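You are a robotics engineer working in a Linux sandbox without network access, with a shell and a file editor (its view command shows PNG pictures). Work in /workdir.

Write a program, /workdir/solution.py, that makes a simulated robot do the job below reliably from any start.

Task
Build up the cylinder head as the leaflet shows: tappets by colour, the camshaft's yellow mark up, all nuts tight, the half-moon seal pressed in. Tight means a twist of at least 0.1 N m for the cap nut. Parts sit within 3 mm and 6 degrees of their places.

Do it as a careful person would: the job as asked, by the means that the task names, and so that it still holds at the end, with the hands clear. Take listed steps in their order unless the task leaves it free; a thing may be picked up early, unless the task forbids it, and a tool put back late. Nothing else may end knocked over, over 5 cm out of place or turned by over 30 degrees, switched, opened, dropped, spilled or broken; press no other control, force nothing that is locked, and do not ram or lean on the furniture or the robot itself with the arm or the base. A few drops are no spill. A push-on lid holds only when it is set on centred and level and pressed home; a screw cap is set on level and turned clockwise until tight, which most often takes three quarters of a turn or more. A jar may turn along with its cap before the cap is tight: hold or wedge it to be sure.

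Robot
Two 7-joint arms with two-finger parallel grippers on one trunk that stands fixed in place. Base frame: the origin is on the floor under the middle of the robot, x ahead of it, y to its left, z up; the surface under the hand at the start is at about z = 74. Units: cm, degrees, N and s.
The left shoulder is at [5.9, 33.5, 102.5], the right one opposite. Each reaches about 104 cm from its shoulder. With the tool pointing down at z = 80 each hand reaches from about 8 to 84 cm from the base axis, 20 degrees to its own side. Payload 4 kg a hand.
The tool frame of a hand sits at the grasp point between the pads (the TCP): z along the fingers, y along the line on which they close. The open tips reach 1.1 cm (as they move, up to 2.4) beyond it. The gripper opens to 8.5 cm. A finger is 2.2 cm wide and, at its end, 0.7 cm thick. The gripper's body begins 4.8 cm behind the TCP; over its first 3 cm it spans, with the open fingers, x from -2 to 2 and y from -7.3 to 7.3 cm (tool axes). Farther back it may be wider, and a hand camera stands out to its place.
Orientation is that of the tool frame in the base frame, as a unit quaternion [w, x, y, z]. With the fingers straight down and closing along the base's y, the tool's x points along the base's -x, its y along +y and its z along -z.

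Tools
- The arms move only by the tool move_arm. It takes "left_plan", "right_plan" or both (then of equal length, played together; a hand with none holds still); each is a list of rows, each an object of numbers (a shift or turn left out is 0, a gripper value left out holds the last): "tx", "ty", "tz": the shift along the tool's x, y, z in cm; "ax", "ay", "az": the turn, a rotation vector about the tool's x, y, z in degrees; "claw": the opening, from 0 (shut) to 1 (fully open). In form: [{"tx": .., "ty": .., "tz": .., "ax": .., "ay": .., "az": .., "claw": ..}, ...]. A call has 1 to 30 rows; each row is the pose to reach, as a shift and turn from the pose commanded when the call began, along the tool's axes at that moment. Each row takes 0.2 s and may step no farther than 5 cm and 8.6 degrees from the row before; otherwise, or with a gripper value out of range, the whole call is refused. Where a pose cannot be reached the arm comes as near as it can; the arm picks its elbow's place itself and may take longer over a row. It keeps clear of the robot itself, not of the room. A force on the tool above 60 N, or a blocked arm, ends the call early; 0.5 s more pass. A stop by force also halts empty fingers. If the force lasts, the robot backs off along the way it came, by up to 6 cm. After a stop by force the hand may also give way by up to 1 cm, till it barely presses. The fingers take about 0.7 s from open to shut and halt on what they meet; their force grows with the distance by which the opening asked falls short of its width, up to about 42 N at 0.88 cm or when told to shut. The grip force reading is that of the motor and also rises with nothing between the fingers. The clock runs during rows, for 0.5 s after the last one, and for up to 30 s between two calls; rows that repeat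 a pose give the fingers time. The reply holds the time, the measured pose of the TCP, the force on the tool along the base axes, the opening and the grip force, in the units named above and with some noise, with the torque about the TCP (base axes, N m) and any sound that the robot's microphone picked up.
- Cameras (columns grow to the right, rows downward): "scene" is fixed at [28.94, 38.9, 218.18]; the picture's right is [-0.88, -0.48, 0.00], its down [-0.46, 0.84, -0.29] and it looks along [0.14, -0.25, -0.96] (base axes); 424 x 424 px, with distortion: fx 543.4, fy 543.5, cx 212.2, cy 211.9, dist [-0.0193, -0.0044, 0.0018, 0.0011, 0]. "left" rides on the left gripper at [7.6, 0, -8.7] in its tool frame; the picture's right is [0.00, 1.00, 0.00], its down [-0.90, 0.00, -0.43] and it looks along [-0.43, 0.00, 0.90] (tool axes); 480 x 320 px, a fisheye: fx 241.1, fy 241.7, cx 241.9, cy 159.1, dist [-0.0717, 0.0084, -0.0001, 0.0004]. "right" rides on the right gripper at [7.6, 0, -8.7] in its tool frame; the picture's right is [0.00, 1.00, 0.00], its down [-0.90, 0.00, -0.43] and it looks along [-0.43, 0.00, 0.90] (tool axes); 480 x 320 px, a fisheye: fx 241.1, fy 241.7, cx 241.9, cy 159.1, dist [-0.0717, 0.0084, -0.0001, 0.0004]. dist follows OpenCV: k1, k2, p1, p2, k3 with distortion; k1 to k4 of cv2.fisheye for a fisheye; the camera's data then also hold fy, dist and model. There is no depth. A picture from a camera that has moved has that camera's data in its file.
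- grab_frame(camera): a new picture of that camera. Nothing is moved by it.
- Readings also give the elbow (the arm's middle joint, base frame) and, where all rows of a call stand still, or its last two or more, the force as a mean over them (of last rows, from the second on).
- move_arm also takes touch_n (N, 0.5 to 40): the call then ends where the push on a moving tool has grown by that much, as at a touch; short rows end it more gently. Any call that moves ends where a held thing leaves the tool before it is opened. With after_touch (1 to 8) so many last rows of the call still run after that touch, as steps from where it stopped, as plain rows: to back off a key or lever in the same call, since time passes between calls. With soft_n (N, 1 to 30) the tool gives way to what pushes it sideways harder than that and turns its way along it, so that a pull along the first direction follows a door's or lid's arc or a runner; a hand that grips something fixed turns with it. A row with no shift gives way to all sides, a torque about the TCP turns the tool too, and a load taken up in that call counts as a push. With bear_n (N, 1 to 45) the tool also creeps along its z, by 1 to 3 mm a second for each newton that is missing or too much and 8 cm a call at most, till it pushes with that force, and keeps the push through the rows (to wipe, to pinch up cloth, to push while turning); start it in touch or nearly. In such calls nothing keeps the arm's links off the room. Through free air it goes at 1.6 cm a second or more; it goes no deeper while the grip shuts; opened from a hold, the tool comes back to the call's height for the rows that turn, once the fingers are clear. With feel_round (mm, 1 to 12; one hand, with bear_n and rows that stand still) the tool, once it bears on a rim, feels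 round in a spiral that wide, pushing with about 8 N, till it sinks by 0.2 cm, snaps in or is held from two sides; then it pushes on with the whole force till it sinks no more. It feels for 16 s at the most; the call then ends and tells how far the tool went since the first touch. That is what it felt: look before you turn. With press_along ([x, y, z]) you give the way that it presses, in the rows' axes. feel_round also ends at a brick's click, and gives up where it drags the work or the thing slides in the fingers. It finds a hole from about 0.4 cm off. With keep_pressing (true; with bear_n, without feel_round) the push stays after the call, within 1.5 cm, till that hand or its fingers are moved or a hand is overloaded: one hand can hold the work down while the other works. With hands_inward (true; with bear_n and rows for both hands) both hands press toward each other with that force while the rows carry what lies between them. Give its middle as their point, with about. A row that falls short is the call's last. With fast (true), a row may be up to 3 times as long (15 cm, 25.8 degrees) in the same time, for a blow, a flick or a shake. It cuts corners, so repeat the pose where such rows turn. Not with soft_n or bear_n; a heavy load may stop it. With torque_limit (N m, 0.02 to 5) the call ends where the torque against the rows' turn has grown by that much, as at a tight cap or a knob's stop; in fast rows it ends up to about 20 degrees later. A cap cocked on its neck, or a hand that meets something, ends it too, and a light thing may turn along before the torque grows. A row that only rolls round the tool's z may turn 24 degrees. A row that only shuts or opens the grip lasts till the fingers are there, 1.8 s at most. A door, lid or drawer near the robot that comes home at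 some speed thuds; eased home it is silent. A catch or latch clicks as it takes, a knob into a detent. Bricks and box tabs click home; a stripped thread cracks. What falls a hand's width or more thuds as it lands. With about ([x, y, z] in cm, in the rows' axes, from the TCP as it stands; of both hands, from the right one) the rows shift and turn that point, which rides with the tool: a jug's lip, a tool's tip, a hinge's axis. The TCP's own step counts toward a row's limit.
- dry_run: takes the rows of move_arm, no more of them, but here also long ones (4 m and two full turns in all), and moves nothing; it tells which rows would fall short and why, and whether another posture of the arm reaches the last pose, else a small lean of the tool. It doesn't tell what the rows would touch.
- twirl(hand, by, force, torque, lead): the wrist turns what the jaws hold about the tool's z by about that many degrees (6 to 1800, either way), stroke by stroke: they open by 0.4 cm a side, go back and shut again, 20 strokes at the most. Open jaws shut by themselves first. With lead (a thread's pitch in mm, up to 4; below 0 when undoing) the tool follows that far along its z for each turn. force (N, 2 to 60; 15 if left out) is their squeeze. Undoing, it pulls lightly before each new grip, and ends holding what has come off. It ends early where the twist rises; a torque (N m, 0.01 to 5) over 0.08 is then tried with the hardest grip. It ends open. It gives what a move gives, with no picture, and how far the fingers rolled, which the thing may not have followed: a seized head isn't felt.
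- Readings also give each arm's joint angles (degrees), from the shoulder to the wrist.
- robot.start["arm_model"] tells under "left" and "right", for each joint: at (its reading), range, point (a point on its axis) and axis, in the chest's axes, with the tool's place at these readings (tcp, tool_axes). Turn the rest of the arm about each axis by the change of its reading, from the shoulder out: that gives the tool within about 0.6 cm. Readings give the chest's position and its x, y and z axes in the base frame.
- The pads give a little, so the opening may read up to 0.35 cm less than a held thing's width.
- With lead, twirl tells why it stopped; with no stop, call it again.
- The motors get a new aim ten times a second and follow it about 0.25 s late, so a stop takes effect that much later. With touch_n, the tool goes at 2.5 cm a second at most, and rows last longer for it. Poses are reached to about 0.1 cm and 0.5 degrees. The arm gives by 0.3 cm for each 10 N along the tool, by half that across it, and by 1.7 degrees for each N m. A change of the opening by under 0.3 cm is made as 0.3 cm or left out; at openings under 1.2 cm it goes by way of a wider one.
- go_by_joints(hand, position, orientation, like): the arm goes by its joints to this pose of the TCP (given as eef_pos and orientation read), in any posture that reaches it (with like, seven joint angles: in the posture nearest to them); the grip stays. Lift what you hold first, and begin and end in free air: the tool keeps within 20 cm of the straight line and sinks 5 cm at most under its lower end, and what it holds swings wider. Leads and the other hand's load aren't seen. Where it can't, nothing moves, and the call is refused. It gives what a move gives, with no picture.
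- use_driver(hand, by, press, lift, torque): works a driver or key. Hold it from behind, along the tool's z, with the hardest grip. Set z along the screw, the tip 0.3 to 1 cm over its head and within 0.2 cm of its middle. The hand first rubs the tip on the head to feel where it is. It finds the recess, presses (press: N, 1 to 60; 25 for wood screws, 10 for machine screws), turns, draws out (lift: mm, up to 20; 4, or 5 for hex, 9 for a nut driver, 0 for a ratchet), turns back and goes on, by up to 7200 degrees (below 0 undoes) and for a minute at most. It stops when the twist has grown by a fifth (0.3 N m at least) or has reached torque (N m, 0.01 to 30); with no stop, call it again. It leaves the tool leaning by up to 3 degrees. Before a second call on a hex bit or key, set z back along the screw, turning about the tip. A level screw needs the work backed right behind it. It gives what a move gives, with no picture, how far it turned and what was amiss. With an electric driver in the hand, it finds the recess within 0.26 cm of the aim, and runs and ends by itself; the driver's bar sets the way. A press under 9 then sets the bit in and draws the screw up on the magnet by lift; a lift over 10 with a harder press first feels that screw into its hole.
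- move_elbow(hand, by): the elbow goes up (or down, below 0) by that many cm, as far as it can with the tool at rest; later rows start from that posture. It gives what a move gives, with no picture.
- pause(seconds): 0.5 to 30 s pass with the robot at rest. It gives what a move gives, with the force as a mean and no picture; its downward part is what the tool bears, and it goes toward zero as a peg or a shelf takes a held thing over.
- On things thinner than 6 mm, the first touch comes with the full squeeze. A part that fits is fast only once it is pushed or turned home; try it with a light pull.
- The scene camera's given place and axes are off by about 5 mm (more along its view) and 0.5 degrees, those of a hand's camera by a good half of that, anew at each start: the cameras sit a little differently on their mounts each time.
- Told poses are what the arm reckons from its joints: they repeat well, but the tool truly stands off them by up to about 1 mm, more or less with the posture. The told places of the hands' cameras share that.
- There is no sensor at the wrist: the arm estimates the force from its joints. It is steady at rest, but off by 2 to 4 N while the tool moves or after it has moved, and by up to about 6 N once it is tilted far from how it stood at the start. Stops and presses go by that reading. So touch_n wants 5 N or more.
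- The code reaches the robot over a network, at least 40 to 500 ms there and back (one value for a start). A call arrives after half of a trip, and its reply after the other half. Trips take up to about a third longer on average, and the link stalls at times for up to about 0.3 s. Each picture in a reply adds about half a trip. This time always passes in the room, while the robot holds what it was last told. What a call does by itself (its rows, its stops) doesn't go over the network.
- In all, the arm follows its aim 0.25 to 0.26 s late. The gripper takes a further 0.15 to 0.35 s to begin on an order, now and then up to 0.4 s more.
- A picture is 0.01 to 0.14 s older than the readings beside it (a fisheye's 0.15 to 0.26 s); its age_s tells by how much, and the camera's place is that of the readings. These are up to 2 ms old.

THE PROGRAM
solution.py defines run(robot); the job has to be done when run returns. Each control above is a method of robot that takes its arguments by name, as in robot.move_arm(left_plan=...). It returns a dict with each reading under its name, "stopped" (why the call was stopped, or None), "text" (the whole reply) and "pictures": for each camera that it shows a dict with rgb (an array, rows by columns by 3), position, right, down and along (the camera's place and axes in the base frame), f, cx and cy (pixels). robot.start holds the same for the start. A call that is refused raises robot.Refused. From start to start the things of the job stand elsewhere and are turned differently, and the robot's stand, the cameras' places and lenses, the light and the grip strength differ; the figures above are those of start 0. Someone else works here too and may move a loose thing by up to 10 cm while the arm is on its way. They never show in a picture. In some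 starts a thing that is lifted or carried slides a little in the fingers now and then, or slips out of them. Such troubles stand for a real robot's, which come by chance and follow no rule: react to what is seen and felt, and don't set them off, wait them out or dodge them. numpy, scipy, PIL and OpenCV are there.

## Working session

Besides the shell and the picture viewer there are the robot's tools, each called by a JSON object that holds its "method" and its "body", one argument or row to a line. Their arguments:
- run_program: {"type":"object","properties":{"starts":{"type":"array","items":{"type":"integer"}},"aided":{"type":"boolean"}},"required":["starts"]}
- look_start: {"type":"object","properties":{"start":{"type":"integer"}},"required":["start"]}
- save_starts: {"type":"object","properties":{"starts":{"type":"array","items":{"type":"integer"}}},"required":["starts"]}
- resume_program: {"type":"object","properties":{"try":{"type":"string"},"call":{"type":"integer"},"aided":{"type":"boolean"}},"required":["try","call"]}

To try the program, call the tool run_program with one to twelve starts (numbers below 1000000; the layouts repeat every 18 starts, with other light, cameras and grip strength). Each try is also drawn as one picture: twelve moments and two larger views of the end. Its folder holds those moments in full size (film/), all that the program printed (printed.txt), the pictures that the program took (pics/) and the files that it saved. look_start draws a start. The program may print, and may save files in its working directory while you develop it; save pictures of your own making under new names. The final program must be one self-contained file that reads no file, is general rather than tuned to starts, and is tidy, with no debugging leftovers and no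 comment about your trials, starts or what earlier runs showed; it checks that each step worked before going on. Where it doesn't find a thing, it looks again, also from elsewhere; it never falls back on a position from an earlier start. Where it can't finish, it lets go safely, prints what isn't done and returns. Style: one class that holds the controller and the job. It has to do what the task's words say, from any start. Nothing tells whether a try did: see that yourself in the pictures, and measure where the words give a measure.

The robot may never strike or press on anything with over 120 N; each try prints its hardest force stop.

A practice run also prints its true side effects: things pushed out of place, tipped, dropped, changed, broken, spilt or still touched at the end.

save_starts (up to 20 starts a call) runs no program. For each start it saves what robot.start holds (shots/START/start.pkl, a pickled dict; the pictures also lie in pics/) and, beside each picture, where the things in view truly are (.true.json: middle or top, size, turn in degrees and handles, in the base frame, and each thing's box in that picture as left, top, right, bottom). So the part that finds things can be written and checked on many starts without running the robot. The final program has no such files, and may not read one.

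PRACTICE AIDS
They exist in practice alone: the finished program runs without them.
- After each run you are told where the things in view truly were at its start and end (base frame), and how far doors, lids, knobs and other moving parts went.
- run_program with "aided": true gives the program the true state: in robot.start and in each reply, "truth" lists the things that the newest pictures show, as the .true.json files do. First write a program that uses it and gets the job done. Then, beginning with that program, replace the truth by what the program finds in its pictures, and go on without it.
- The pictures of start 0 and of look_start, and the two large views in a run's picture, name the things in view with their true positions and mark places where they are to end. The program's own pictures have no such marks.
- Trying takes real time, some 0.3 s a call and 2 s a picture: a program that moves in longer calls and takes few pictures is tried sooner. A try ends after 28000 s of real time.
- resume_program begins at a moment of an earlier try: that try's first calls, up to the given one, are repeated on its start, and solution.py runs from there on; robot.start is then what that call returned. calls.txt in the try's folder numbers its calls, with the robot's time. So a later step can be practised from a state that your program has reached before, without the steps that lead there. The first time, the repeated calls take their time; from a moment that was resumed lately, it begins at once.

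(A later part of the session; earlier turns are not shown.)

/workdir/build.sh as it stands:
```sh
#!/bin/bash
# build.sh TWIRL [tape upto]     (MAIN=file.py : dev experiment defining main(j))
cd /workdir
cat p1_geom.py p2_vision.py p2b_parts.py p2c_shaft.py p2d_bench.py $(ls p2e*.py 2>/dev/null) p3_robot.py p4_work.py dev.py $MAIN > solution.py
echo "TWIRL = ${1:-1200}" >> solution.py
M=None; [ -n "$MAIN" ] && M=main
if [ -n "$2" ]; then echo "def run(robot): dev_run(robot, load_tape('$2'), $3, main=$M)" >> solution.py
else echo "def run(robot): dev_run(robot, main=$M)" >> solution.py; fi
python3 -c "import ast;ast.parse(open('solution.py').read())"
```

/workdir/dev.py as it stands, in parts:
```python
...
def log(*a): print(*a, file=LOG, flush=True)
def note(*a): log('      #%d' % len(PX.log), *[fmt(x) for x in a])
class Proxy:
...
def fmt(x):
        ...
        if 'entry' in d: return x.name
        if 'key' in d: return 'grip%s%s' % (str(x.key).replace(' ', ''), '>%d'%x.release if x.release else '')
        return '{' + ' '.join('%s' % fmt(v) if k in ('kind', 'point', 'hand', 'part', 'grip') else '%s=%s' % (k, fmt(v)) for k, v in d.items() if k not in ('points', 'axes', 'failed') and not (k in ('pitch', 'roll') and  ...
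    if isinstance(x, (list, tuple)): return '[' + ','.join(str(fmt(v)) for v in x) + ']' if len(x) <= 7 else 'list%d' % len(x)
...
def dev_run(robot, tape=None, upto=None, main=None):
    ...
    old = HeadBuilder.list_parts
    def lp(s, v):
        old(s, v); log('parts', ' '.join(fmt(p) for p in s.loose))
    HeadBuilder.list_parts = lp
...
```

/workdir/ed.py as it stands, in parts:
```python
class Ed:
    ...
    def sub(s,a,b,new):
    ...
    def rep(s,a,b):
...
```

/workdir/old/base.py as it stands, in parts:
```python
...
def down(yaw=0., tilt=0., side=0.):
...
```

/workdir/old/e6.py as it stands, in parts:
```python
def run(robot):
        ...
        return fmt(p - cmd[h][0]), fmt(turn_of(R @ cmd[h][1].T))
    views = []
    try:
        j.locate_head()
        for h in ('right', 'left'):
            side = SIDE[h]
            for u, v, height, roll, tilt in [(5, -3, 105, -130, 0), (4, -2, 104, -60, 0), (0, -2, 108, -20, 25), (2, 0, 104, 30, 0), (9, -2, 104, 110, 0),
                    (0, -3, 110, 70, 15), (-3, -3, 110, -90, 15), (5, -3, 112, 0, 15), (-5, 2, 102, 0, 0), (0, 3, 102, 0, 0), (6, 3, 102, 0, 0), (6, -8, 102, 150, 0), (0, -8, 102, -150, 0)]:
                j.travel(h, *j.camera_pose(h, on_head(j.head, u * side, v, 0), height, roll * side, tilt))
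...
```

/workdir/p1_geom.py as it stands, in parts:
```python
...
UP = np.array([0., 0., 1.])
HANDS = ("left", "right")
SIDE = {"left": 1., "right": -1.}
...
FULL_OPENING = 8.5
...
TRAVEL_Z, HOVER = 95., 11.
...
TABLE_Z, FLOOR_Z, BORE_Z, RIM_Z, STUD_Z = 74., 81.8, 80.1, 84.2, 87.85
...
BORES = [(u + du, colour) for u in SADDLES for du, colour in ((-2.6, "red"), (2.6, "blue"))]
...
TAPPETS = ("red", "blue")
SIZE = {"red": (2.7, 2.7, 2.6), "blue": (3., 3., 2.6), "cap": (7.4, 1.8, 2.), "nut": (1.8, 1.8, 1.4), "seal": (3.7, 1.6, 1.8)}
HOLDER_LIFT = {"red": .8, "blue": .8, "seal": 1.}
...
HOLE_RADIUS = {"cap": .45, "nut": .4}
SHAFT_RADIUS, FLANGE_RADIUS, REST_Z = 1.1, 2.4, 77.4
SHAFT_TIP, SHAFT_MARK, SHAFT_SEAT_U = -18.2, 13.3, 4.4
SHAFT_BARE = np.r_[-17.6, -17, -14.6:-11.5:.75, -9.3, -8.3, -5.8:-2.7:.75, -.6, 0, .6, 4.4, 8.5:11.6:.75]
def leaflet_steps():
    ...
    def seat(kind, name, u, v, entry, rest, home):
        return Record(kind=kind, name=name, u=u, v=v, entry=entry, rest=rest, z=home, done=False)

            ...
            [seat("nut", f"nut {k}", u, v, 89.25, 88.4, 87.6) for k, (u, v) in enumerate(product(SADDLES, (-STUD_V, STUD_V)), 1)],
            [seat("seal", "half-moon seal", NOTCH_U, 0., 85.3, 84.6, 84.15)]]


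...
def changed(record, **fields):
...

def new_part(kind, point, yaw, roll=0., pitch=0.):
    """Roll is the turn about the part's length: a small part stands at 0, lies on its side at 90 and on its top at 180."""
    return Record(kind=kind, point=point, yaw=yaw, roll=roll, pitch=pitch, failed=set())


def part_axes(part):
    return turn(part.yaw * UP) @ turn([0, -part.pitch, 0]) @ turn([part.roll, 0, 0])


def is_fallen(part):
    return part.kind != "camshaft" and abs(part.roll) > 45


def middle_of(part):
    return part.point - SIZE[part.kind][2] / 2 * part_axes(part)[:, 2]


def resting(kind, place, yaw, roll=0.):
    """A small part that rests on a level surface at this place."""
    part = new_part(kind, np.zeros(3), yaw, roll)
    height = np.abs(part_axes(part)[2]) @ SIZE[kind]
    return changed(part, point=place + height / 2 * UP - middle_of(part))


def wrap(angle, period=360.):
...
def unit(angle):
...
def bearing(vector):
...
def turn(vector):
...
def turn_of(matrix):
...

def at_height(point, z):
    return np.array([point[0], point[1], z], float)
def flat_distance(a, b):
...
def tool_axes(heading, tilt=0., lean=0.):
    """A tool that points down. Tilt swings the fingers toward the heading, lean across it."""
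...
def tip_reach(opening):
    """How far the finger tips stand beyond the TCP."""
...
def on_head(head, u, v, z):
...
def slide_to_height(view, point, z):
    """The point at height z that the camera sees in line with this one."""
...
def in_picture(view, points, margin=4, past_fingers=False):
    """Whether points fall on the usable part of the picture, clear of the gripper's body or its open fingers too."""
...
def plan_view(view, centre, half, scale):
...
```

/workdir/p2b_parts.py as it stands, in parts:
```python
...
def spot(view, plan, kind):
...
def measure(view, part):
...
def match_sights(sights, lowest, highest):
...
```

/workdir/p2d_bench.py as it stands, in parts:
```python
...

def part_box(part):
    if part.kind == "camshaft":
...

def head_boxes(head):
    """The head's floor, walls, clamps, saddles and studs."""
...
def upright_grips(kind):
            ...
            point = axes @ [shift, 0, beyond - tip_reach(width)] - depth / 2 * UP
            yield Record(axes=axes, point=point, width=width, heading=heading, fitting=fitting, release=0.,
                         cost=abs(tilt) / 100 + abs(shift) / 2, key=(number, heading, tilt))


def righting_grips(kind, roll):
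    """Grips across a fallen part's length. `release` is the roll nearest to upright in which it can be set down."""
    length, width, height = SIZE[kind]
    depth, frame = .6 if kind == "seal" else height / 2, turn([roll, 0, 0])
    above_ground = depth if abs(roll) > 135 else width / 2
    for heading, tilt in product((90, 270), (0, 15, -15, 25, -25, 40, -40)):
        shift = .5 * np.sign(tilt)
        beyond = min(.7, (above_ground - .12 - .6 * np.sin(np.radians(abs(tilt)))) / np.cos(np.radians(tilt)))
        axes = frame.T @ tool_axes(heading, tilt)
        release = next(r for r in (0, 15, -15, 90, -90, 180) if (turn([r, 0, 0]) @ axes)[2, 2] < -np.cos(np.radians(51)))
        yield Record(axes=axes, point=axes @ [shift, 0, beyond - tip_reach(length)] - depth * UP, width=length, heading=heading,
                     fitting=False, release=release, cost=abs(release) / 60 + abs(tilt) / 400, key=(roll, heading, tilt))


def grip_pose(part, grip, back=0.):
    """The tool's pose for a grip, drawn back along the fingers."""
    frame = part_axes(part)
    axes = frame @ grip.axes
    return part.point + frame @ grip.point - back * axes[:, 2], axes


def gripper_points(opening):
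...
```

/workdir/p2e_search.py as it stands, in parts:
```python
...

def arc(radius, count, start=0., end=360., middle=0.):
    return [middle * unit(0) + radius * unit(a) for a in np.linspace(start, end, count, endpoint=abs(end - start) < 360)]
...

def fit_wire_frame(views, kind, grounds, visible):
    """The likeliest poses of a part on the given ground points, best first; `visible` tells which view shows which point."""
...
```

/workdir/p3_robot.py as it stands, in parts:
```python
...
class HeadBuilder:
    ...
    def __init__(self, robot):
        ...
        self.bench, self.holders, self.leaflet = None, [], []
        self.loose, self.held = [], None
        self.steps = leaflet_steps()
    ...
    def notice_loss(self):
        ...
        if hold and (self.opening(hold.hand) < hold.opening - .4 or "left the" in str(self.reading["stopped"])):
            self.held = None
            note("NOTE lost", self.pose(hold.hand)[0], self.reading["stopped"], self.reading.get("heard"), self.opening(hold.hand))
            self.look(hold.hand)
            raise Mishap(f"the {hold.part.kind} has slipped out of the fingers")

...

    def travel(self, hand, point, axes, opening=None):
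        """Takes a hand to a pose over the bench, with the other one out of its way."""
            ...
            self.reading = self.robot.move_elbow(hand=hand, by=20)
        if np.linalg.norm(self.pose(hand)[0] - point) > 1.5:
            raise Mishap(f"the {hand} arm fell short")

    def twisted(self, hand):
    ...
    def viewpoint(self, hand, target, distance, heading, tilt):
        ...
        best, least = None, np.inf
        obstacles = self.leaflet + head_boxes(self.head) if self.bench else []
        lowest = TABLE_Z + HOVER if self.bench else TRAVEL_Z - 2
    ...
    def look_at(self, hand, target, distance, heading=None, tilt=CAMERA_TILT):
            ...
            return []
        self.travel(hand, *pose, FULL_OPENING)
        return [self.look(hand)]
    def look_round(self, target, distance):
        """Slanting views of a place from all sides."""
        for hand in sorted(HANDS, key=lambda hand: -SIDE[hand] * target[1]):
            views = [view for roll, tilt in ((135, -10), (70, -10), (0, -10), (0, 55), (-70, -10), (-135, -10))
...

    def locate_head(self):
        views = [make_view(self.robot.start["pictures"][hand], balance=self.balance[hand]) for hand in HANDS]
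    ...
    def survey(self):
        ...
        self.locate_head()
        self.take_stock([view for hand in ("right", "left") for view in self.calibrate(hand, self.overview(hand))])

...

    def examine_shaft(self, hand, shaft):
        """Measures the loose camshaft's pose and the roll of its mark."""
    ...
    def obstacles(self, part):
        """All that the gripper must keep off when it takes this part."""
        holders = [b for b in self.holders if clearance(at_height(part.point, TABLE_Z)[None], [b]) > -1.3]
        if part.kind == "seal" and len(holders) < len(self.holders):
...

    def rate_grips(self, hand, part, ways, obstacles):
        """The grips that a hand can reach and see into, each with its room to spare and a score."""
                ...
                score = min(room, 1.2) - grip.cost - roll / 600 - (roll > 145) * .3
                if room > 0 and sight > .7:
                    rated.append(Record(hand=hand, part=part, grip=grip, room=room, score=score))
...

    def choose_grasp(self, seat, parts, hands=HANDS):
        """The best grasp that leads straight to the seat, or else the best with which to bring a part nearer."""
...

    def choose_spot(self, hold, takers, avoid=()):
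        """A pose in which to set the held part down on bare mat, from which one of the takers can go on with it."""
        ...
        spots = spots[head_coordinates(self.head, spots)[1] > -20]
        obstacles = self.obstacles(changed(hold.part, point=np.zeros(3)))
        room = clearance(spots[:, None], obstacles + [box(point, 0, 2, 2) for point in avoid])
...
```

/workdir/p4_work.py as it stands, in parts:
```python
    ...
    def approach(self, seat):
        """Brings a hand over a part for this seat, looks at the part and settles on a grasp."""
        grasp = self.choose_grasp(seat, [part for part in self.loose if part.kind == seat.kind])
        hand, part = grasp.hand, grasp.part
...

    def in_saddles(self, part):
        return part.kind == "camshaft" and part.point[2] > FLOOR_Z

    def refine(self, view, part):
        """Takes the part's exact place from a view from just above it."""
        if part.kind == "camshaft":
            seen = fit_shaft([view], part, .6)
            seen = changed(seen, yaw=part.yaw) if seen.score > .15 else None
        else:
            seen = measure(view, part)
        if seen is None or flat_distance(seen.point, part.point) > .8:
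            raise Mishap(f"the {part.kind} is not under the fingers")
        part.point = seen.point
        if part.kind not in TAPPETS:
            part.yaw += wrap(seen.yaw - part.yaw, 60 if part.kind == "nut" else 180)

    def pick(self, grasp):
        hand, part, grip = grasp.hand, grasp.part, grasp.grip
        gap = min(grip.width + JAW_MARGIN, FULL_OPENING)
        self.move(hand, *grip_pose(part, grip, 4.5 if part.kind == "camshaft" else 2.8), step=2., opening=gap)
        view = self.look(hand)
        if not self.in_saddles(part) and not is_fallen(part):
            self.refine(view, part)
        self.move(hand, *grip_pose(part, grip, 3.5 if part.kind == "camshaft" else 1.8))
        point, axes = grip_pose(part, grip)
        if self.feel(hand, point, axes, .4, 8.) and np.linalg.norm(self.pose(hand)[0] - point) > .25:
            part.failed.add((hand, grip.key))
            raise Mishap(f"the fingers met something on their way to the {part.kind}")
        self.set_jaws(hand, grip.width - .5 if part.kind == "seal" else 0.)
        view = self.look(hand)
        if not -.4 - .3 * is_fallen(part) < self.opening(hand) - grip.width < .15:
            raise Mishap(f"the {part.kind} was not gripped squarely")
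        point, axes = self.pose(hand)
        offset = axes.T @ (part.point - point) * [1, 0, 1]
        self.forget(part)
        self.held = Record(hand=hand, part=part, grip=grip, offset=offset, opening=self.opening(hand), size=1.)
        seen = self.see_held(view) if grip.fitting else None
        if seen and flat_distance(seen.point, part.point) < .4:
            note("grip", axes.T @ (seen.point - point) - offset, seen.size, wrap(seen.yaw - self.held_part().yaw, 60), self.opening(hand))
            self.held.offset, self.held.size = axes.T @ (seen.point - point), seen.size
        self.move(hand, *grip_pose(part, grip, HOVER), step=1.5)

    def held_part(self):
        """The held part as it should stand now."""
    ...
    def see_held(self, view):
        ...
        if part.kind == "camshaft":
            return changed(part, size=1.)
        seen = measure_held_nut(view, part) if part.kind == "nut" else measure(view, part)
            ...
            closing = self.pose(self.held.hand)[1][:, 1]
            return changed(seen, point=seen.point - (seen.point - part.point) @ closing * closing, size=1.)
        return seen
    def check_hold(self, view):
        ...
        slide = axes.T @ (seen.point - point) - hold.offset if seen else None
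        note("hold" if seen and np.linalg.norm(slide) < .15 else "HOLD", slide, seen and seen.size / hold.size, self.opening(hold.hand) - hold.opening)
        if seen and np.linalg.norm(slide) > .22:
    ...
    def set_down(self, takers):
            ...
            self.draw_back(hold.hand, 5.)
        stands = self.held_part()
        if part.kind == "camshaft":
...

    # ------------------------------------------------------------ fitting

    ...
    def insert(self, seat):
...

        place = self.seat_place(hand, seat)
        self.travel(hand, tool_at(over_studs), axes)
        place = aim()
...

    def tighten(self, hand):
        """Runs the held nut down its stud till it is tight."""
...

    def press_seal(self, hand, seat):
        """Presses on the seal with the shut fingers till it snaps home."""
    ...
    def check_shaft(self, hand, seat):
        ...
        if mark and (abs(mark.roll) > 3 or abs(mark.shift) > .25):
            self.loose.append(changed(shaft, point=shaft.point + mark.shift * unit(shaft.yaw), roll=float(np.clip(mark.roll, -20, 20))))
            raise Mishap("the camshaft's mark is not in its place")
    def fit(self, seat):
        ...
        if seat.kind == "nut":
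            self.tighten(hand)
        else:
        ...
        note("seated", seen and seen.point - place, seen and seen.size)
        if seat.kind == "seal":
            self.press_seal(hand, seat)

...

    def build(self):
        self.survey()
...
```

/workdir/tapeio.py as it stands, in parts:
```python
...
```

```bash
cd /workdir && cat > t3.py <<'E'
exec(open('lib.py').read())
for f in sorted(glob.glob('runs/01[012]_start*/log.txt')):
    s=int(re.search(r'start(\d+)',f)[1]); L=open(f).read()
    t=[t for t in truth(s) if t['name']=='camshaft']
    if not t: continue
    t=t[0]
    for m in re.finditer(r'pick \[\{(\w+) \{camshaft (\[.*?\]) yaw=([-\d.]+)(.*)',L):
        p=np.array(ast.literal_eval(m[2])); y=float(m[3]); d=p-t['centre']
        print(f[5:15],m[1],'along %.2f across %.2f'%(d@unit(y),d@unit(y+90)),y,t['yaw'],t['size'],re.search(r'grip\S+',m[4])[0],'RAISED' in m[4])
    print('    ',re.findall(r' mark (\{.*?\})',L))
E
python3 t3.py; grep -h -e "seal" runs/012_start[48]/log.txt | cut -c1-150 | head -24
```

```text
     ['{roll=-180.5 shift=0.6 score=0.4}']
     []
     ['{roll=0.0 shift=0.1 score=0.3}']
     ['{roll=2.0 shift=0.05 score=0.3}']
     []
     ['{roll=-1.5 shift=-0.02 score=0.3}']
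     ['{roll=-2.5 shift=0.08 score=0.29}']
     ['{roll=0.5 shift=0.05 score=0.34}']
     ['{roll=0.5 shift=0.0 score=0.27}']
     ['{roll=0.0 shift=0.03 score=0.33}']
     ['{roll=0.0 shift=0.1 score=0.31}']
parts {camshaft yaw=96.0 pitch=0.0 roll=0.0 [37.26,0.31,77.4] score=0.41} {cap [65.78,1.97,76.0] yaw=51.44} {cap [69.46,-10.88,76.0] yaw=104.21} {cap 
[562-564 t1004] approach [half-moon seal] -> {right {seal [63.04,-44.08,75.8] yaw=102.43} grip(0,270,0) room=4.28 score=1.16 direct=True}
[565-573 t1018] pick [{right {seal [63.07,-44.12,75.8] yaw=101.77} grip(0,270,0) room=4.28 score=1.16 direct=True}] -> None
      #591 seal touch [-0.05,0.01,0.68]
      #592 seal 20 [0.08,0.08,0.62] [-4.8,0.5,20.2] None
      #593 seal 30 [0.09,0.11,-0.01] [-3.3,0.4,19.7] snap
      #595 seal touch [0.08,0.1,0.03]
[562-595 t1066] fit [half-moon seal] -> None
parts {camshaft yaw=102.0 pitch=0.0 roll=0.0 [39.55,14.61,77.4] score=0.39} {blue [52.35,46.39,77.4] yaw=161.55} {blue [62.73,43.69,76.6] yaw=159.44} 
parts {camshaft yaw=103.5 pitch=0.0 roll=0.0 [39.98,14.64,77.4] score=0.36} {red [29.08,43.84,76.6] yaw=-174.6} {blue [62.54,43.77,76.6] yaw=172.2} {c
parts {nut [79.17,-20.49,75.4] yaw=-164.41} {nut [57.25,-12.97,75.4] yaw=169.91} {nut [68.0,-3.29,75.4] yaw=162.2} {nut [48.11,-8.43,75.4] yaw=153.53}
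[712-714 t1082] approach [half-moon seal] -> {right {seal [62.19,-26.22,76.8] yaw=-167.66} grip(1,180,0) room=1.1 score=1.09 direct=False}
[715-723 t1094] pick [{right {seal [62.14,-26.28,76.8] yaw=-167.31} grip(1,180,0) room=1.1 score=1.09 direct=False}] -> None
[724-723 t1094] choose_spot [{right {seal [62.14,-26.28,76.8] yaw=-167.31} grip(1,180,0) offset=[-0.0,0.0,1.5] twist=-180 opening=1.56 size=1.0},[left
[732-737 t1120] approach [half-moon seal] -> {right {seal [65.2,-32.89,75.8] yaw=178.02} grip(0,270,0) room=4.03 score=1.05 direct=True}
[738-743 t1127] pick [{right {seal [65.17,-33.0,75.8] yaw=185.6} grip(0,270,0) room=4.03 score=1.05 direct=True}] RAISED Mishap('the seal was not grip
[712-743 t1127] fit [half-moon seal] RAISED Mishap('the seal was not gripped squarely')
      #744 MISHAP half-moon seal the seal was not gripped squarely
[746-753 t1148] approach [half-moon seal] -> {right {seal [65.14,-32.89,75.8] yaw=177.54} grip(0,270,0) room=4.0 score=1.05 direct=True}
[754-762 t1159] pick [{right {seal [65.12,-33.02,75.8] yaw=185.48} grip(0,270,0) room=4.0 score=1.05 direct=True}] -> None
      #779 seal touch [0.03,-0.04,0.72]
      #780 seal 20 [0.04,-0.01,0.7] [-7.0,-5.1,20.3] None
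      #781 seal 30 [0.17,0.08,0.4] [0.5,1.1,7.2] None
      #782 seal 38 [0.23,0.12,-0.04] [-10.3,-6.6,38.9] snap
```

```bash
cd /workdir && sed -i 's/pick \\\[\\{(\\w+) \\{camshaft (\\\[.\*?\\\]) yaw=(\[-\\d.\]+)(.\*)/XX/' t3.py && cat > t3.py <<'E'
exec(open('lib.py').read())
for f in sorted(glob.glob('runs/01[012]_start*/log.txt')):
    s=int(re.search(r'start(\d+)',f)[1]); L=open(f).read()
    t=[t for t in truth(s) if t['name']=='camshaft']
    if not t: continue
    t=t[0]
    for m in re.finditer(r'pick \[\{(\w+) \{camshaft yaw=([-\d.]+).*?(\[.*?\])(.*)',L):
        p=np.array(ast.literal_eval(m[3])); y=float(m[2]); d=p-t['centre']
        print(f[5:15],m[1],'along %.2f across %.2f'%(d@unit(y),d@unit(y+90)),y,t['yaw'],t['size'],re.search(r'grip\S+',m[4])[0],'RAISED' in m[4])
E
python3 t3.py; grep -n camshaft runs/011_start1/log.txt | cut -c1-110 | tail -5;  grep -n camshaft runs/011_start4/log.txt | cut -c1-110 | tail -5
```

```text
010_start0 left along 2.25 across -0.04 75.59 -105.0 [32.0, 4.8, 4.8] grip(0,180,0) False
011_start1 left along 2.07 across 0.00 100.5 -80.0 [32.0, 4.8, 4.8] grip(0,180,0) False
011_start2 left along 2.26 across 0.07 82.68 -98.0 [32.0, 4.8, 4.8] grip(0,180,0) False
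011_start3 left along 2.26 across 0.05 88.23 -92.0 [32.0, 4.8, 4.8] grip(0,180,0) False
012_start4 left along 2.27 across 0.04 96.18 -84.0 [32.0, 4.8, 4.8] grip(0,180,0) False
012_start5 left along 2.32 across 0.10 76.41 -104.0 [32.0, 4.8, 4.8] grip(0,180,0) True
012_start5 left along 2.32 across 0.10 76.27 -104.0 [32.0, 4.8, 4.8] grip(0,180,0) True
012_start5 left along 2.29 across 0.09 76.55 -104.0 [32.0, 4.8, 4.8] grip(0,180,0) False
012_start6 right along 2.24 across 0.07 95.14 -85.0 [32.0, 4.8, 4.8] grip(0,0,0) False
012_start7 left along 2.28 across -0.02 93.82 -87.0 [32.0, 4.8, 4.8] grip(0,180,0) False
012_start8 left along 2.24 across 0.06 102.68 -77.0 [32.0, 4.8, 4.8] grip(0,180,0) False
012_start9 right along 2.39 across -0.10 80.36 -100.0 [32.0, 4.8, 4.8] grip(0,0,0) True
012_start9 right along 2.42 across -0.07 80.27 -100.0 [32.0, 4.8, 4.8] grip(0,0,0) True
012_start9 right along 2.39 across -0.04 80.36 -100.0 [32.0, 4.8, 4.8] grip(0,0,0) True
012_start9 right along 2.39 across -0.05 79.59 -100.0 [32.0, 4.8, 4.8] grip(0,0,0) True
012_start9 right along 2.37 across -0.07 80.27 -100.0 [32.0, 4.8, 4.8] grip(0,0,0) True
012_start9 right along 2.37 across -0.08 80.27 -100.0 [32.0, 4.8, 4.8] grip(0,0,0) False
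114:      #274 MISHAP camshaft the camshaft did not go into its place
115:[275-274 t379] choose_spot [{left {camshaft yaw=100.5 pitch=0.0 roll=1.0 [35.22,1.93,77.4] score=0.49} gri
116:[274-274 t379] recover [] RAISED KeyError('camshaft')
129:<run_path>.Mishap: the camshaft did not go into its place
154:KeyError: 'camshaft'
```

```bash
cd /workdir && python3 - <<'E'
import re,glob,ast,numpy as np,collections
D=collections.defaultdict(list)
for f in glob.glob('runs/012_start*/log.txt'):
    L=open(f).read().split('\n'); last=None
    for l in L:
        m=re.search(r'seated (\S+) (\S+)',l)
        if m: last=m
        m=re.search(r'\] fit \[(.*?)\] -> None',l)
        if m and last:
            k=re.sub(r'( in bore)? \d','',m[1]); D[k].append(None if last[1]=='None' else (np.hypot(*ast.literal_eval(last[1])[:2]),float(last[2]))); last=None
for k,v in D.items():
    g=np.array([x for x in v if x]); print(k,len(v),'none',v.count(None),g.min(0).round(2) if len(g) else '',g.max(0).round(2) if len(g) else '')
E
grep -h TW runs/014_start1/log.txt | cut -c1-210 | head -9; python3 tp.py 014_start1 125 135 | cut -c1-220; ls runs/012_start4 runs/012_start4/film
```

```text
red tappet 17 none 0 [0.   0.99] [0.12 1.  ]
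blue tappet 18 none 0 [0.01 0.99] [0.07 1.01]
bearing cap 16 none 16  
nut 35 none 0 [0.33 1.05] [0.52 1.12]
half-moon seal 4 none 0 [0.12 1.03] [0.56 1.08]
      #130 TW 1500 0.15 None [0.07,-0.04,-0.28] [0.73,0.41,-0.0] [1.0,0.3,0.1] [[87.3,117.0]] 242.5
      #132 TW 1500 0.15 None [-0.01,-0.06,-0.59] [0.4,-0.73,0.0] [-0.6,1.1,2.5] [[87.0,-64.0]] 314.3
      #134 TW 1500 0.15 the twist at the wrist rose to the torque asked for [-0.01,-0.06,-0.76] [0.41,-0.23,0.0] [0.2,0.1,1.0] [[86.9,-57.0]] 353.8
      #136 TW 60 0.15 the twist at the wrist rose to the torque asked for [-0.01,-0.05,-0.76] [0.41,-0.24,0.0] [-1.1,-1.1,1.3] [[86.9,-59.0]] 365.4
      #138 TW 60 0.25 None [0.0,-0.03,-0.77] [0.44,-0.36,0.0] [-0.8,0.3,0.8] [[86.9,-59.0]] 381.2
      #140 TW 60 0.25 the twist at the wrist rose to the torque asked for [-0.01,-0.03,-0.81] [0.48,-0.17,0.0] [-0.1,0.4,1.6] [[86.9,-60.0]] 399.6
      #142 TW 60 0.4 None [0.02,-0.02,-0.83] [0.61,-0.09,0.0] [-0.2,1.6,0.3] [[86.9,-60.0]] 406.8
      #168 TW 1500 0.15 None [-0.01,-0.03,-0.3] [0.22,0.43,-0.0] [-0.6,1.9,-0.6] [[87.3,-55.0]] 503.0
      #170 TW 1500 0.15 None [0.04,-0.02,-0.6] [0.73,0.35,-0.0] [0.0,-0.4,-0.4] [[87.0,125.0]] 575.7
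125 grab
126 move_ r 1 [0.04, -0.03, 0.08] {} t 176.9 [49.33, 0.11, 91.07] F [-1.2, 0.1, -1.2] T [0.26, -0.05, 0.05] op 1.27  
127 move_ r 8 [0.03, -0.04, 1.44] {'touch_n': 7.0} t 179.1 [49.29, 0.16, 89.93] F [-0.3, 0.9, 1.6] T [0.0, 0.23, 0.06] op 1.27 stopped in row 8 (right hand): the force on the tool changed 
128 twirl r 0  {'by': 1500, 'force': 25, 'torque': 0.15, 'lead': 1.25} t 242.5 [49.36, 0.12, 89.65] F [1.0, 0.3, 0.1] T [0.01, 0.17, 0.18] op 2.13  
129 grab
130 twirl r 0  {'by': 1500, 'force': 25, 'torque': 0.15, 'lead': 1.25} t 314.3 [49.28, 0.1, 89.34] F [-0.6, 1.1, 2.5] T [0.06, -0.15, 0.36] op 2.13  
131 grab
132 twirl r 0  {'by': 1500, 'force': 25, 'torque': 0.15, 'lead': 1.25} t 353.8 [49.28, 0.1, 89.17] F [0.2, 0.1, 1.0] T [0.15, -0.01, 0.3] op 2.13 the twist at the wrist rose to the torque asked for 
133 grab
134 twirl r 0  {'by': 60, 'force': 25, 'torque': 0.15, 'lead': 1.25} t 365.4 [49.28, 0.11, 89.17] F [-1.1, -1.1, 1.3] T [0.3, 0.08, 0.36] op 1.99 the twist at the wrist rose to the torque asked for 
135 grab
runs/012_start4:
calls.txt
film.png
log.txt
printed.txt
solution.pyls: cannot access 'runs/012_start4/film': No such file or directory
```

```bash
cd /workdir && mkdir -p old/v1 && cp p*.py dev.py old/v1/ && python3 - <<'E'
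from ed import Ed
g=Ed('p1_geom.py')
g.rep('SHAFT_TIP, SHAFT_MARK, SHAFT_SEAT_U = -18.2, 13.3, 4.4','SHAFT_TIP, SHAFT_MARK, SHAFT_SEAT_U = -18.15, 13.4, 4.35')
g.rep('85.3, 84.6, 84.15','85.3, 84.85, 84.15')
g.sub('def new_part(','def part_axes','''def new_part(kind, point, yaw, roll=0., pitch=0.):
    """Roll is the turn about the part's length: a small part stands at 0, lies on its side at 90 and on its top at 180.

    A part is `examined` once it has been seen from all sides; `failed` holds the tool's axes in grips that went wrong.
    """
    return Record(kind=kind, point=point, yaw=yaw, roll=roll, pitch=pitch, examined=False, failed=[])


''')
g.rep('''def middle_of(part):''','''def stands_upright(part):
    return part.kind == "camshaft" or part.roll == part.pitch == 0


def extent(part):
    """A small part's length, width and height as it lies."""
    return np.abs(part_axes(changed(part, yaw=0.))) @ SIZE[part.kind]


def middle_of(part):''')
g.rep('''    height = np.abs(part_axes(part)[2]) @ SIZE[kind]
    return changed(part, point=place + height / 2 * UP - middle_of(part))''','''    return changed(part, point=place + extent(part)[2] / 2 * UP - middle_of(part))''')
g.rep('''def at_height(''','''def angle_between(axes, other):
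    return float(np.linalg.norm(turn_of(axes.T @ other)))


def at_height(''')

b=Ed('p2d_bench.py')
b.sub('def part_box(','def head_boxes','''def part_boxes(part):
    if part.kind != "camshaft":
        length, width, height = extent(part)
        return [box(middle_of(part) + height / 2 * UP, part.yaw, length, width)]
    drums = [((SHAFT_TIP + SHAFT_MARK) / 2, SHAFT_MARK - SHAFT_TIP, SHAFT_RADIUS), (SHAFT_MARK, 1., FLANGE_RADIUS)]
    drums += [(u - SHAFT_SEAT_U, 1.2, 1.8) for u, _ in BORES]
    return [box(part.point + u * part_axes(part)[:, 0] + radius * UP, part.yaw, length, 2 * radius) for u, length, radius in drums]


''')
b.rep('cost=abs(tilt) / 100 + abs(shift) / 2, key=(number, heading, tilt))','cost=abs(tilt) / 100 + abs(shift) / 2)')
b.rep('width=width, heading=heading, fitting=fitting, release=0.,','width=width, least=width - .4, heading=heading, fitting=fitting, release=0.,')
b.sub('def righting_grips','def grip_pose','''def righting_grips(kind, roll):
    """Grips on a fallen part. `release` is the roll nearest to upright in which it can be set down.

    Only a grip across its length rights the part; the others serve to get it out of a tight spot.
    """
    part = new_part(kind, None, 0., roll)
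    length, width, height = extent(part)
    depth = .6 if kind == "seal" else SIZE[kind][2] / 2
    above_ground = depth if abs(roll) > 135 else height / 2
    for heading, tilt in product(range(0, 360, 90 if kind in ("cap", "seal") else 15), (0, 15, -15, 25, -25, 40, -40)):
        beyond = min(.7, (above_ground - .12 - .6 * np.sin(np.radians(abs(tilt)))) / np.cos(np.radians(tilt)))
        axes = part_axes(part).T @ tool_axes(heading, tilt)
        span = length if abs(roll) > 135 and kind not in ("cap", "seal") else np.abs(unit(heading)) @ (width, length, 0)
        point = axes @ [.5 * np.sign(tilt), 0, beyond - tip_reach(span if heading % 90 == 0 else width)] - depth * UP
        rolls = (0, 15, -15, 90, -90, 180) if heading % 180 == 90 else ()
        release = next((r for r in rolls if (turn([r, 0, 0]) @ axes)[2, 2] < -np.cos(np.radians(51))), 90 * round(roll / 90))
        yield Record(axes=axes, point=point, width=span, least=(span if heading % 90 == 0 else width) - .7, heading=heading,
                     fitting=False, release=release, cost=abs(release) / 60 + abs(tilt) / 400 + abs(wrap(heading, 90)) / 100)


''')

s=Ed('p2e_search.py')
s.sub('def fit_wire_frame',None,'''def posed(kind, fit):
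    """The part in a fitted pose. A slight slant is taken for an error of the fit, and so is a slight height over the bench."""
    along, _, top = fit.axes.T
    if kind not in ("cap", "seal") and abs(top[2]) < np.cos(np.radians(15)):
        along = unit(bearing(top) + 90)
    part = new_part(kind, np.zeros(3), bearing(along), pitch=np.degrees(np.arcsin(along[2])))
    _, across, upward = part_axes(part).T
    roll = np.degrees(np.arctan2(-top @ across, top @ upward))
    part.roll = roll if abs(wrap(roll, 90)) > (22 if kind == "nut" else 15) else 90 * round(roll / 90)
    part.pitch = part.pitch if abs(part.pitch) > (5 if kind == "cap" else 18) else 0.
    part.point = fit.middle - middle_of(part)
    for level in (TABLE_Z, FLOOR_Z):
        gap = fit.middle[2] - extent(part)[2] / 2 - level
        part.point[2] -= gap if abs(gap) < .35 else 0
    return changed(part, examined=True, score=fit.score)


def fit_wire_frame(views, kind, places, visible):
    """The likeliest poses of a part with its middle near one of the places, best first; `visible` tells which view shows which."""
    frame = wire_frame(kind)
    rough, fine = ([edge_map(view, kind, blur) for view in views] for blur in (2., .5))
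    attitudes = [part_axes(new_part(kind, None, *attitude)) for attitude in resting_attitudes(kind)]
    scores = np.zeros((len(attitudes), len(places)))
    for view, shown in zip(rough, visible):
        for chunk in np.array_split(np.flatnonzero(shown), shown.sum() // 2000 + 1) if shown.any() else ():
            seen = local_projection(view, places[chunk])
            scores[:, chunk] += [likeness(seen, frame, axes) + .2 for axes in attitudes]
    scores /= visible.sum(0) + .5
    fits = []
    for _ in range(12 if len(places) else 0):
        i, j = np.unravel_index(scores.argmax(), scores.shape)
        alike = [axes[:, 2] @ attitudes[i][:, 2] > .8 for axes in attitudes]
        scores[np.ix_(alike, np.linalg.norm(places - places[j], axis=1) < 1.5)] = -1
        shown = np.flatnonzero(visible[:, j])
        for roll in (0, 90, 180, 270) if kind == "cap" else (0,):
            fit = climb([rough[k] for k in shown], frame, places[j], attitudes[i] @ turn([roll, 0, 0]), (.2,), False)
            fits.append(posed(kind, climb([fine[k] for k in shown], frame, fit.middle, fit.axes, (.16, .08, .04))))
    return sorted(fits, key=lambda fit: -fit.score)


def how_plain(view, part):
    """How well a view shows a small part within a quarter of a centimetre of its pose."""
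    places = middle_of(part) + [(x, y, 0) for x, y in product(np.linspace(-.24, .24, 13), repeat=2)]
    return float(likeness(local_projection(edge_map(view, part.kind, .8), places), wire_frame(part.kind), part_axes(part)).max())
''')

r=Ed('p3_robot.py')
r.rep('self.loose, self.held = [], None','self.loose, self.hints, self.held = [], [], None')
r.sub('            self.held = None\n            note("NOTE lost"','            raise Mishap(f"the {hold.part.kind} has slipped','''            self.lose(self.held_part())
            self.held = None
''')
r.rep('''        if np.linalg.norm(self.pose(hand)[0] - point) > 1.5:
            raise Mishap(f"the {hand} arm fell short")
''','''        if np.linalg.norm(self.pose(hand)[0] - point) > tolerance:
            raise Mishap(f"the {hand} arm fell short")
''').rep('def travel(self, hand, point, axes, opening=None):','def travel(self, hand, point, axes, opening=None, tolerance=1.5):')
r.rep('self.travel(hand, *pose, FULL_OPENING)','self.travel(hand, *pose, FULL_OPENING, np.inf)')
r.rep('obstacles = self.leaflet + head_boxes(self.head) if self.bench else []','obstacles = [b for b in self.solids() if b.point[2] > FLOOR_Z] if self.bench else []')
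r.sub('        for hand in sorted(HANDS, key=lambda hand: -SIDE[hand] * target[1]):','    def locate_head','''        views = []
        for hand in sorted(HANDS, key=lambda hand: -SIDE[hand] * target[1]):
            for roll, tilt in ((135, -10), (70, -10), (0, -10), (0, 55), (-70, -10), (-135, -10)) if len(views) < 4 else ():
                views += self.look_at(hand, target, distance, self.outward(hand, target) + roll, tilt)
        return views

''')
r.sub('        self.take_stock([view','    def examine_shaft','''        views = [view for hand in ("right", "left") for view in self.calibrate(hand, self.overview(hand))]
        self.bench = map_bench(views)
        self.holders, self.leaflet = wooden_holders(self.bench), leaflet(self.bench, self.head)
        self.list_parts(views, GRIPS)

    # ------------------------------------------------------------ keeping track of the parts

    def list_parts(self, views, kinds):
        """Lists the parts that stand on the bench. What only one view shows is kept as a hint."""
        plans = [plan_view(view, at_height(view.place, TABLE_Z + 2.2), 38, 7) for view in views]
        for kind in sorted(kinds, key=lambda kind: kind != "camshaft"):
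            sights = [(view, seen) for view, plan in zip(views, plans) for seen in spot(view, plan, kind)]
            found = [thing for thing in match_sights(sights, TABLE_Z - 1, TABLE_Z + 6.5) if self.lies_free(thing.point)]
            if kind == "camshaft":
                shafts = [shaft_from_mark(views, thing.point) for thing in sorted(found, key=lambda thing: -thing.point[2])[:3]]
                self.loose += sorted(shafts, key=lambda shaft: shaft.score)[-1:]
            else:
                self.loose += [part for part in (self.standing(kind, thing) for thing in found) if part]
                unexplained = [seen for _, seen in sights if clearance(seen.point[None], self.solids()) > 2.5]
                self.hints += [new_part(kind, seen.point, seen.yaw) for seen in unexplained[:3]]

    def lies_free(self, point):
        """Whether a thing seen here is neither a picture on the leaflet nor a gleam on the head or the camshaft."""
        shaft = [b for part in self.listed("camshaft") for b in part_boxes(part)]
        return clearance(point[None], self.leaflet + head_boxes(self.head)[:1]) > 0 and clearance(point[None], shaft) > 1

    def standing(self, kind, thing):
        """A part that stands where a thing was seen, on the bench or in its holder; None if it is too high for that."""
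        top = TABLE_Z + SIZE[kind][2]
        if clearance(at_height(thing.point, TABLE_Z)[None], self.holders) < -1.3:
            top += HOLDER_LIFT.get(kind, 0)
        if thing.point[2] < top + 1:
            return new_part(kind, at_height(thing.point, top), thing.yaw)

    def listed(self, kind):
        return [part for part in self.loose if part.kind == kind]

    def forget(self, part):
        self.loose = [other for other in self.loose if other is not part]

    def lose(self, part):
        """Takes a part off the list, to be looked for where it was last."""
        self.forget(part)
        self.hints.insert(0, part)

    def seats(self, done):
        return [seat for step in self.steps for seat in step if seat.done == done]

    def part_at(self, seat):
        return new_part(seat.kind, on_head(self.head, seat.u, seat.v, seat.z), self.head.yaw + 90 * (seat.kind == "camshaft"))

    def solids(self, but=None):
        """The head, the leaflet and the known parts, loose or fitted."""
        parts = [part for part in self.loose if part is not but] + [self.part_at(seat) for seat in self.seats(done=True)]
        return head_boxes(self.head) + self.leaflet + [b for part in parts for b in part_boxes(part)]

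    def grounds(self, kind, place, radius):
        """Points around a place on which a part may rest: on the bench, on the holders, in the head and at its seats."""
        steps = np.arange(-radius, radius, .4)
        flat = at_height(place, 0) + [(x, y, 0) for x in steps for y in steps if np.hypot(x, y) < radius]
        in_head, on_wood = clearance(flat[:, None], head_boxes(self.head)[:1]) < 0, clearance(flat[:, None], self.holders) < .5
        levels = [(~in_head, TABLE_Z)] + [(on_wood, TABLE_Z + rise) for rise in (.8, 1.7, 2.6)]
        levels += [(in_head, FLOOR_Z + rise) for rise in (0, 1.1, 2.4, 3.5, 4.4)]
        seats = [on_head(self.head, seat.u, seat.v, z - SIZE[kind][2]) for step in self.steps for seat in step
                 for z in (seat.rest, seat.entry) if not seat.done and any(other.kind == kind for other in step)]
        return np.vstack([flat[where] + z * UP for where, z in levels] + [p for p in seats if flat_distance(p, place) < radius])

    def make_out(self, views, kind, place, radius):
        """What looks most like an unlisted part of this kind around a place, in any attitude, or None."""
        rise, solids = (SIZE[kind][1] + SIZE[kind][2]) / 4 * UP, self.solids()
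        tops = self.grounds(kind, place, radius) + 2 * rise
        tops = tops[clearance(tops[:, None], solids) > .35]
        screens = head_boxes(self.head)[:1] + self.leaflet
        visible = np.array([in_picture(view, tops, 12, True) & (clearance(np.linspace(tops, view.place, 24, axis=1), screens) > 0)
                            for view in views], bool).reshape(len(views), len(tops))
        enough = visible.sum(0) >= 2
        fits = fit_wire_frame(views, kind, tops[enough] - rise, visible[:, enough])
        fits = [fit for fit in fits if clearance(part_boxes(fit)[0].point[None], solids) > .35 and middle_of(fit)[2] > TABLE_Z + rise[2] - .5]
        note("made out", place, len(views), [f for k, f in enumerate(fits) if all(flat_distance(middle_of(f), middle_of(g)) > 1 or angle_between(part_axes(f), part_axes(g)) > 60 for g in fits[:k])][:3])
        return fits[0] if fits and fits[0].score > FAINT else None

    def search(self, kind):
        """Looks for a missing part where the hints lead and then all over the bench, till it shows plainly."""
        if kind == "camshaft":
            return self.list_parts(self.overview("right") + self.overview("left"), [kind])
        hints = [hint for hint in self.hints if hint.kind == kind]
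        grid = [on_head(self.head, u, v, 0) for u in range(-50, 51, 20) for v in (-16, 3, 22)]
        grid.sort(key=lambda place: flat_distance(place, hints[0].point if hints else self.head.origin))
        best = None
        for place in [hint.point for hint in hints] + grid:
            part = self.examine(kind, place, 14)
            if part and flat_distance(part.point, place) > 5:
                part = self.examine(kind, part.point, 4)
            if part and (best is None or part.score > best.score):
                best = part
            if best and best.score > PLAIN:
                break
        if best:
            best.failed = next((hint.failed for hint in hints if flat_distance(hint.point, best.point) < 1), [])
            self.hints = [hint for hint in self.hints if hint.kind != kind or flat_distance(hint.point, best.point) > 14]
            self.loose.append(best)

    def examine(self, kind, place, radius):
        over_head = clearance(at_height(place, 0)[None], head_boxes(self.head)[:1]) < 0
        return self.make_out(self.look_round(at_height(place, (FLOOR_Z if over_head else TABLE_Z) + 1), 22), kind, place, radius)

    def find_again(self, view, part):
        """Brings a standing part's place up to date from a view from above."""
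        sights = [seen for seen in spot(view, plan_view(view, part.point, 6, 10), part.kind) if flat_distance(seen.point, part.point) < 1.5]
        below_top = .6 * UP * (part.kind == "nut")
        for seen in sights:
            exact = measure(view, changed(part, point=slide_to_height(view, seen.point, (part.point - below_top)[2]) + below_top, yaw=seen.yaw))
            if exact:
                part.point, part.yaw = exact.point, exact.yaw
                return
        self.lose(part)
        raise Mishap(f"the {part.kind} is no longer where it was seen")

''')
r.sub('        holders = [b for b in self.holders','    def rate_grips','''        raised = part.kind == "camshaft" or middle_of(part)[2] - extent(part)[2] / 2 > TABLE_Z + .5
        holders = [b for b in self.holders if clearance(at_height(part.point, TABLE_Z)[None], [b]) > (.5 if raised else -1.3)]
        if part.kind == "seal" and stands_upright(part) and len(holders) < len(self.holders):
            holders.append(box(part.point - .1 * UP, part.yaw, 5.5, .4))
        return self.solids(but=part) + holders

''')
r.rep('''                if room > 0 and sight > .7:''','''                score -= sum(max(1 - angle_between(axes, tried) / 45, 0) for tried in part.failed) + .5 * (sight < .7)
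                if room > 0 and (sight > .7 or part.examined):''')
r.sub('    def choose_grasp','    def choose_spot','''    def choose_grasp(self, seat, parts):
        """The best grasp that leads straight to the seat, or else the best with which to bring a part nearer."""
        for direct in (True, False):
            options = []
            for part, hand in product(parts, self.fitting_hands(seat) if direct else HANDS):
                if not direct or stands_upright(part) and len(part.failed) < 2:
                    ways = [grip for grip in grips(part) if grip.fitting or not direct]
                    options += [option for option in self.rate_grips(hand, part, ways, self.obstacles(part)) if option.room > .3 * direct]
            if options:
                best = max(options, key=lambda option: option.score + .1 * SIDE[option.hand] * np.sign(option.part.point[1]))
                return changed(best, direct=direct or seat.kind == "camshaft")
        if parts[0].examined:
            raise Trouble(f"the {seat.name} can't be gripped where it lies")
        self.lose(parts[0])
        raise Mishap(f"no grip was found for the {seat.name}")

''')
r.rep('obstacles = self.obstacles(changed(hold.part, point=np.zeros(3)))','obstacles = self.solids() + self.holders')
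Ed('p2e_search.py').rep('def arc(','''# Scores of a wire frame from which a part may be there, and from which it surely is.
FAINT, PLAIN = .22, .3


def arc(''')

w=Ed('p4_work.py')
w.sub('        grasp = self.choose_grasp(seat, [part for','    def in_saddles','''        parts = self.listed(seat.kind)
        grasp = self.choose_grasp(seat, [part for part in parts if part.examined] or parts)
        hand, part = grasp.hand, grasp.part
        if part.kind == "camshaft" and not part.examined:
            self.examine_shaft(hand, part)
        elif not part.examined:
            self.travel(hand, *grip_pose(part, grasp.grip, HOVER), FULL_OPENING)
            self.find_again(self.look(hand), part)
        grasp = self.choose_grasp(seat, [part])
        point, axes = grip_pose(part, grasp.grip, HOVER)
        here, present = self.pose(grasp.hand)
        if np.linalg.norm(point - here) > 1 or angle_between(axes, present) > 8:
            self.travel(grasp.hand, point, axes, FULL_OPENING)
        return grasp

''')
w.sub('    def in_saddles','    def held_part','''    def refine(self, view, part):
        """Takes an upright part's exact place from a view from just above it. Tells if it is there."""
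        if part.kind == "camshaft":
            seen = fit_shaft([view], part, .6)
            seen = changed(seen, yaw=part.yaw) if seen.score > .15 and not part.examined else None
        else:
            seen = measure(view, part) if stands_upright(part) else None
        if seen is None or flat_distance(seen.point, part.point) > (.4 if part.examined else .8):
            return False
        part.point = seen.point
        if part.kind not in TAPPETS:
            part.yaw += wrap(seen.yaw - part.yaw, 60 if part.kind == "nut" else 180)
        return True

    def close_on(self, hand, part, grip):
        """Lowers the fingers round a part and shuts them. On the camshaft they are moved along till they miss the cams."""
        gap, heavy = min(grip.width + JAW_MARGIN, FULL_OPENING), part.kind == "camshaft"
        self.move(hand, *grip_pose(part, grip, 4.5 if heavy else 2.8), step=2., opening=gap)
        if not self.refine(self.look(hand), part) and not part.examined:
            raise Mishap(f"the {part.kind} is not under the fingers")
        for shift in (0, -.2, .4, -.6) if heavy else (0,):
            part.point = part.point + shift * unit(part.yaw)
            self.move(hand, *grip_pose(part, grip, 3.5 if heavy else 1.8))
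            point, axes = grip_pose(part, grip)
            if self.feel(hand, point, axes, .4, 8.) and np.linalg.norm(self.pose(hand)[0] - point) > .25:
                note("NOTE met", self.pose(hand)[0] - point)
                break
            self.set_jaws(hand, grip.width - .5 if part.kind == "seal" else 0.)
            view = self.look(hand)
            if grip.least < self.opening(hand) < grip.width + (.35 if is_fallen(part) else .15):
                return view
            note("NOTE opening", self.opening(hand), grip.width)
            self.set_jaws(hand, gap + .5)
        part.failed.append(axes)
        raise Mishap(f"the {part.kind} was not gripped squarely")

    def pick(self, grasp):
        hand, part, grip = grasp.hand, grasp.part, grasp.grip
        try:
            view = self.close_on(hand, part, grip)
        except Mishap:
            self.lose(part)
            raise
        point, axes = self.pose(hand)
        offset = axes.T @ (part.point - point)
        offset[1] = -grip.axes[:, 1] @ grip.point
        self.forget(part)
        self.held = Record(hand=hand, part=part, grip=grip, offset=offset, opening=self.opening(hand))
        seen = self.see_held(view) if grasp.direct else None
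        if seen and flat_distance(seen.point, part.point) < .4:
            self.held.offset = axes.T @ (seen.point - point)
        self.move(hand, *grip_pose(part, grip, HOVER), step=1.5)

''')
w.rep('return changed(part, size=1.)','return part').rep('@ closing * closing, size=1.)','@ closing * closing)').rep(' seen and seen.size / hold.size,','')
w.sub('        stands = self.held_part()','    # ------------------------------------------------------------ fitting','''        if part.kind != "camshaft":
            stands = changed(self.held_part(), roll=part.roll, pitch=0.)
            part = resting(part.kind, at_height(middle_of(stands), TABLE_Z), stands.yaw, part.roll if is_fallen(part) else 0.)
        if stands_upright(hold.part):
            self.loose.append(part)
        else:
            self.lose(part)
        self.let_go(JAW_MARGIN + .6)
        self.draw_back(hold.hand, HOVER)

    def fetch(self, seat):
        """Ends with a part for this seat in a hand that can fit it. A part may have to be righted or passed over first."""
        for _ in range(7):
            if len(self.listed(seat.kind)) < sum(other.kind == seat.kind and not other.trouble for other in self.seats(done=False)):
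                self.search(seat.kind)
            if not self.listed(seat.kind):
                raise Trouble(f"the {seat.name} was not found")
            grasp = self.approach(seat)
            self.pick(grasp)
            if grasp.direct:
                return
            self.set_down(self.fitting_hands(seat))
        raise Mishap(f"the {seat.name} could not be fetched")

''')
w.sub('    def tighten','    def press_seal','''    def tighten(self, hand, seat):
        """Runs the held nut down its stud till the twist has risen to the mark twice in a row."""
        lowest = self.pose(hand)[0][2] - (seat.rest - seat.z)
        self.held, stops = None, 0
        if TWIRL < 500:
            self.reading = self.robot.twirl(hand=hand, by=TWIRL, force=25, torque=.15, lead=1.25); return
        for _ in range(8):
            to_go = self.pose(hand)[0][2] - lowest
            self.reading = self.robot.twirl(hand=hand, by=900 if to_go > 0 and not stops else 180, force=25,
                                            torque=NUT_TORQUES[stops], lead=NUT_PITCH if to_go > 0 else .1)
            note("twirl", self.reading["stopped"], self.pose(hand)[0][2] - lowest, self.reading["fingers rolled"], self.opening(hand))
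            stops = stops + 1 if "torque asked" in str(self.reading["stopped"]) else 0
            if stops == len(NUT_TORQUES):
                return
        raise Trouble(f"{seat.name} did not become tight")

''')
Ed('p1_geom.py').rep('SHAFT_RADIUS, FLANGE','NUT_PITCH, NUT_TORQUES = 1.25, (.15, .18)\nSHAFT_RADIUS, FLANGE').rep('done=False)','done=False, trouble=None)')
w.rep('roll=float(np.clip(mark.roll, -20, 20))))','roll=float(np.clip(mark.roll, -20, 20)), examined=True))')
w.rep('self.tighten(hand)','self.tighten(hand, seat)')
w.sub('        place = self.seat_place(hand, seat)\n        seen = measure(self.look','        if seat.kind == "seal":\n            self.press','''        note("seated", seat.kind, how_plain(self.look(hand), changed(self.part_at(seat), point=self.seat_place(hand, seat))))
''')
w.sub('    def build(',None,'''    def work_on(self, seat):
        for attempt in range(8):
            try:
                if attempt:
                    self.recover()
                self.fit(seat)
                seat.done = True
                return
            except (Mishap, self.robot.Refused) as mishap:
                note("MISHAP", seat.name, mishap)
        raise Trouble("every try went wrong")

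    def build(self):
        self.survey()
        for step in self.steps:
            for seat in sorted(step, key=lambda seat: len(self.fitting_hands(seat))):
                try:
                    self.work_on(seat)
                except Trouble as trouble:
                    note("MISHAP TROUBLE", seat.name, trouble)
                    seat.trouble = trouble
                    self.recover()
        for hand in HANDS:
            self.park(hand)
''')
d=Ed('dev.py')
d.rep('''if 'key' in d: return 'grip%s%s' % (str(x.key).replace(' ', ''), '>%d'%x.release if x.release else '')''','''if 'release' in d: return 'grip(%d,w%.1f,c%.2f)%s' % (x.heading, x.width, x.cost, '>%d'%x.release if x.release else '')''')
d.rep("('points', 'axes', 'failed')","('points', 'axes', 'failed', 'examined')").rep("def lp(s, v):\n        old(s, v); log('parts', ' '.join(fmt(p) for p in s.loose))","def lp(s, v, k):\n        old(s, v, k); log('parts', ' '.join(fmt(p) for p in s.loose)); log('hints', ' '.join(fmt(p) for p in s.hints))")
E
grep -n "part_box(\|in_saddles\|take_stock\|\.key" p*.py dev.py; ./build.sh 60 && echo built
```

```text
built
```

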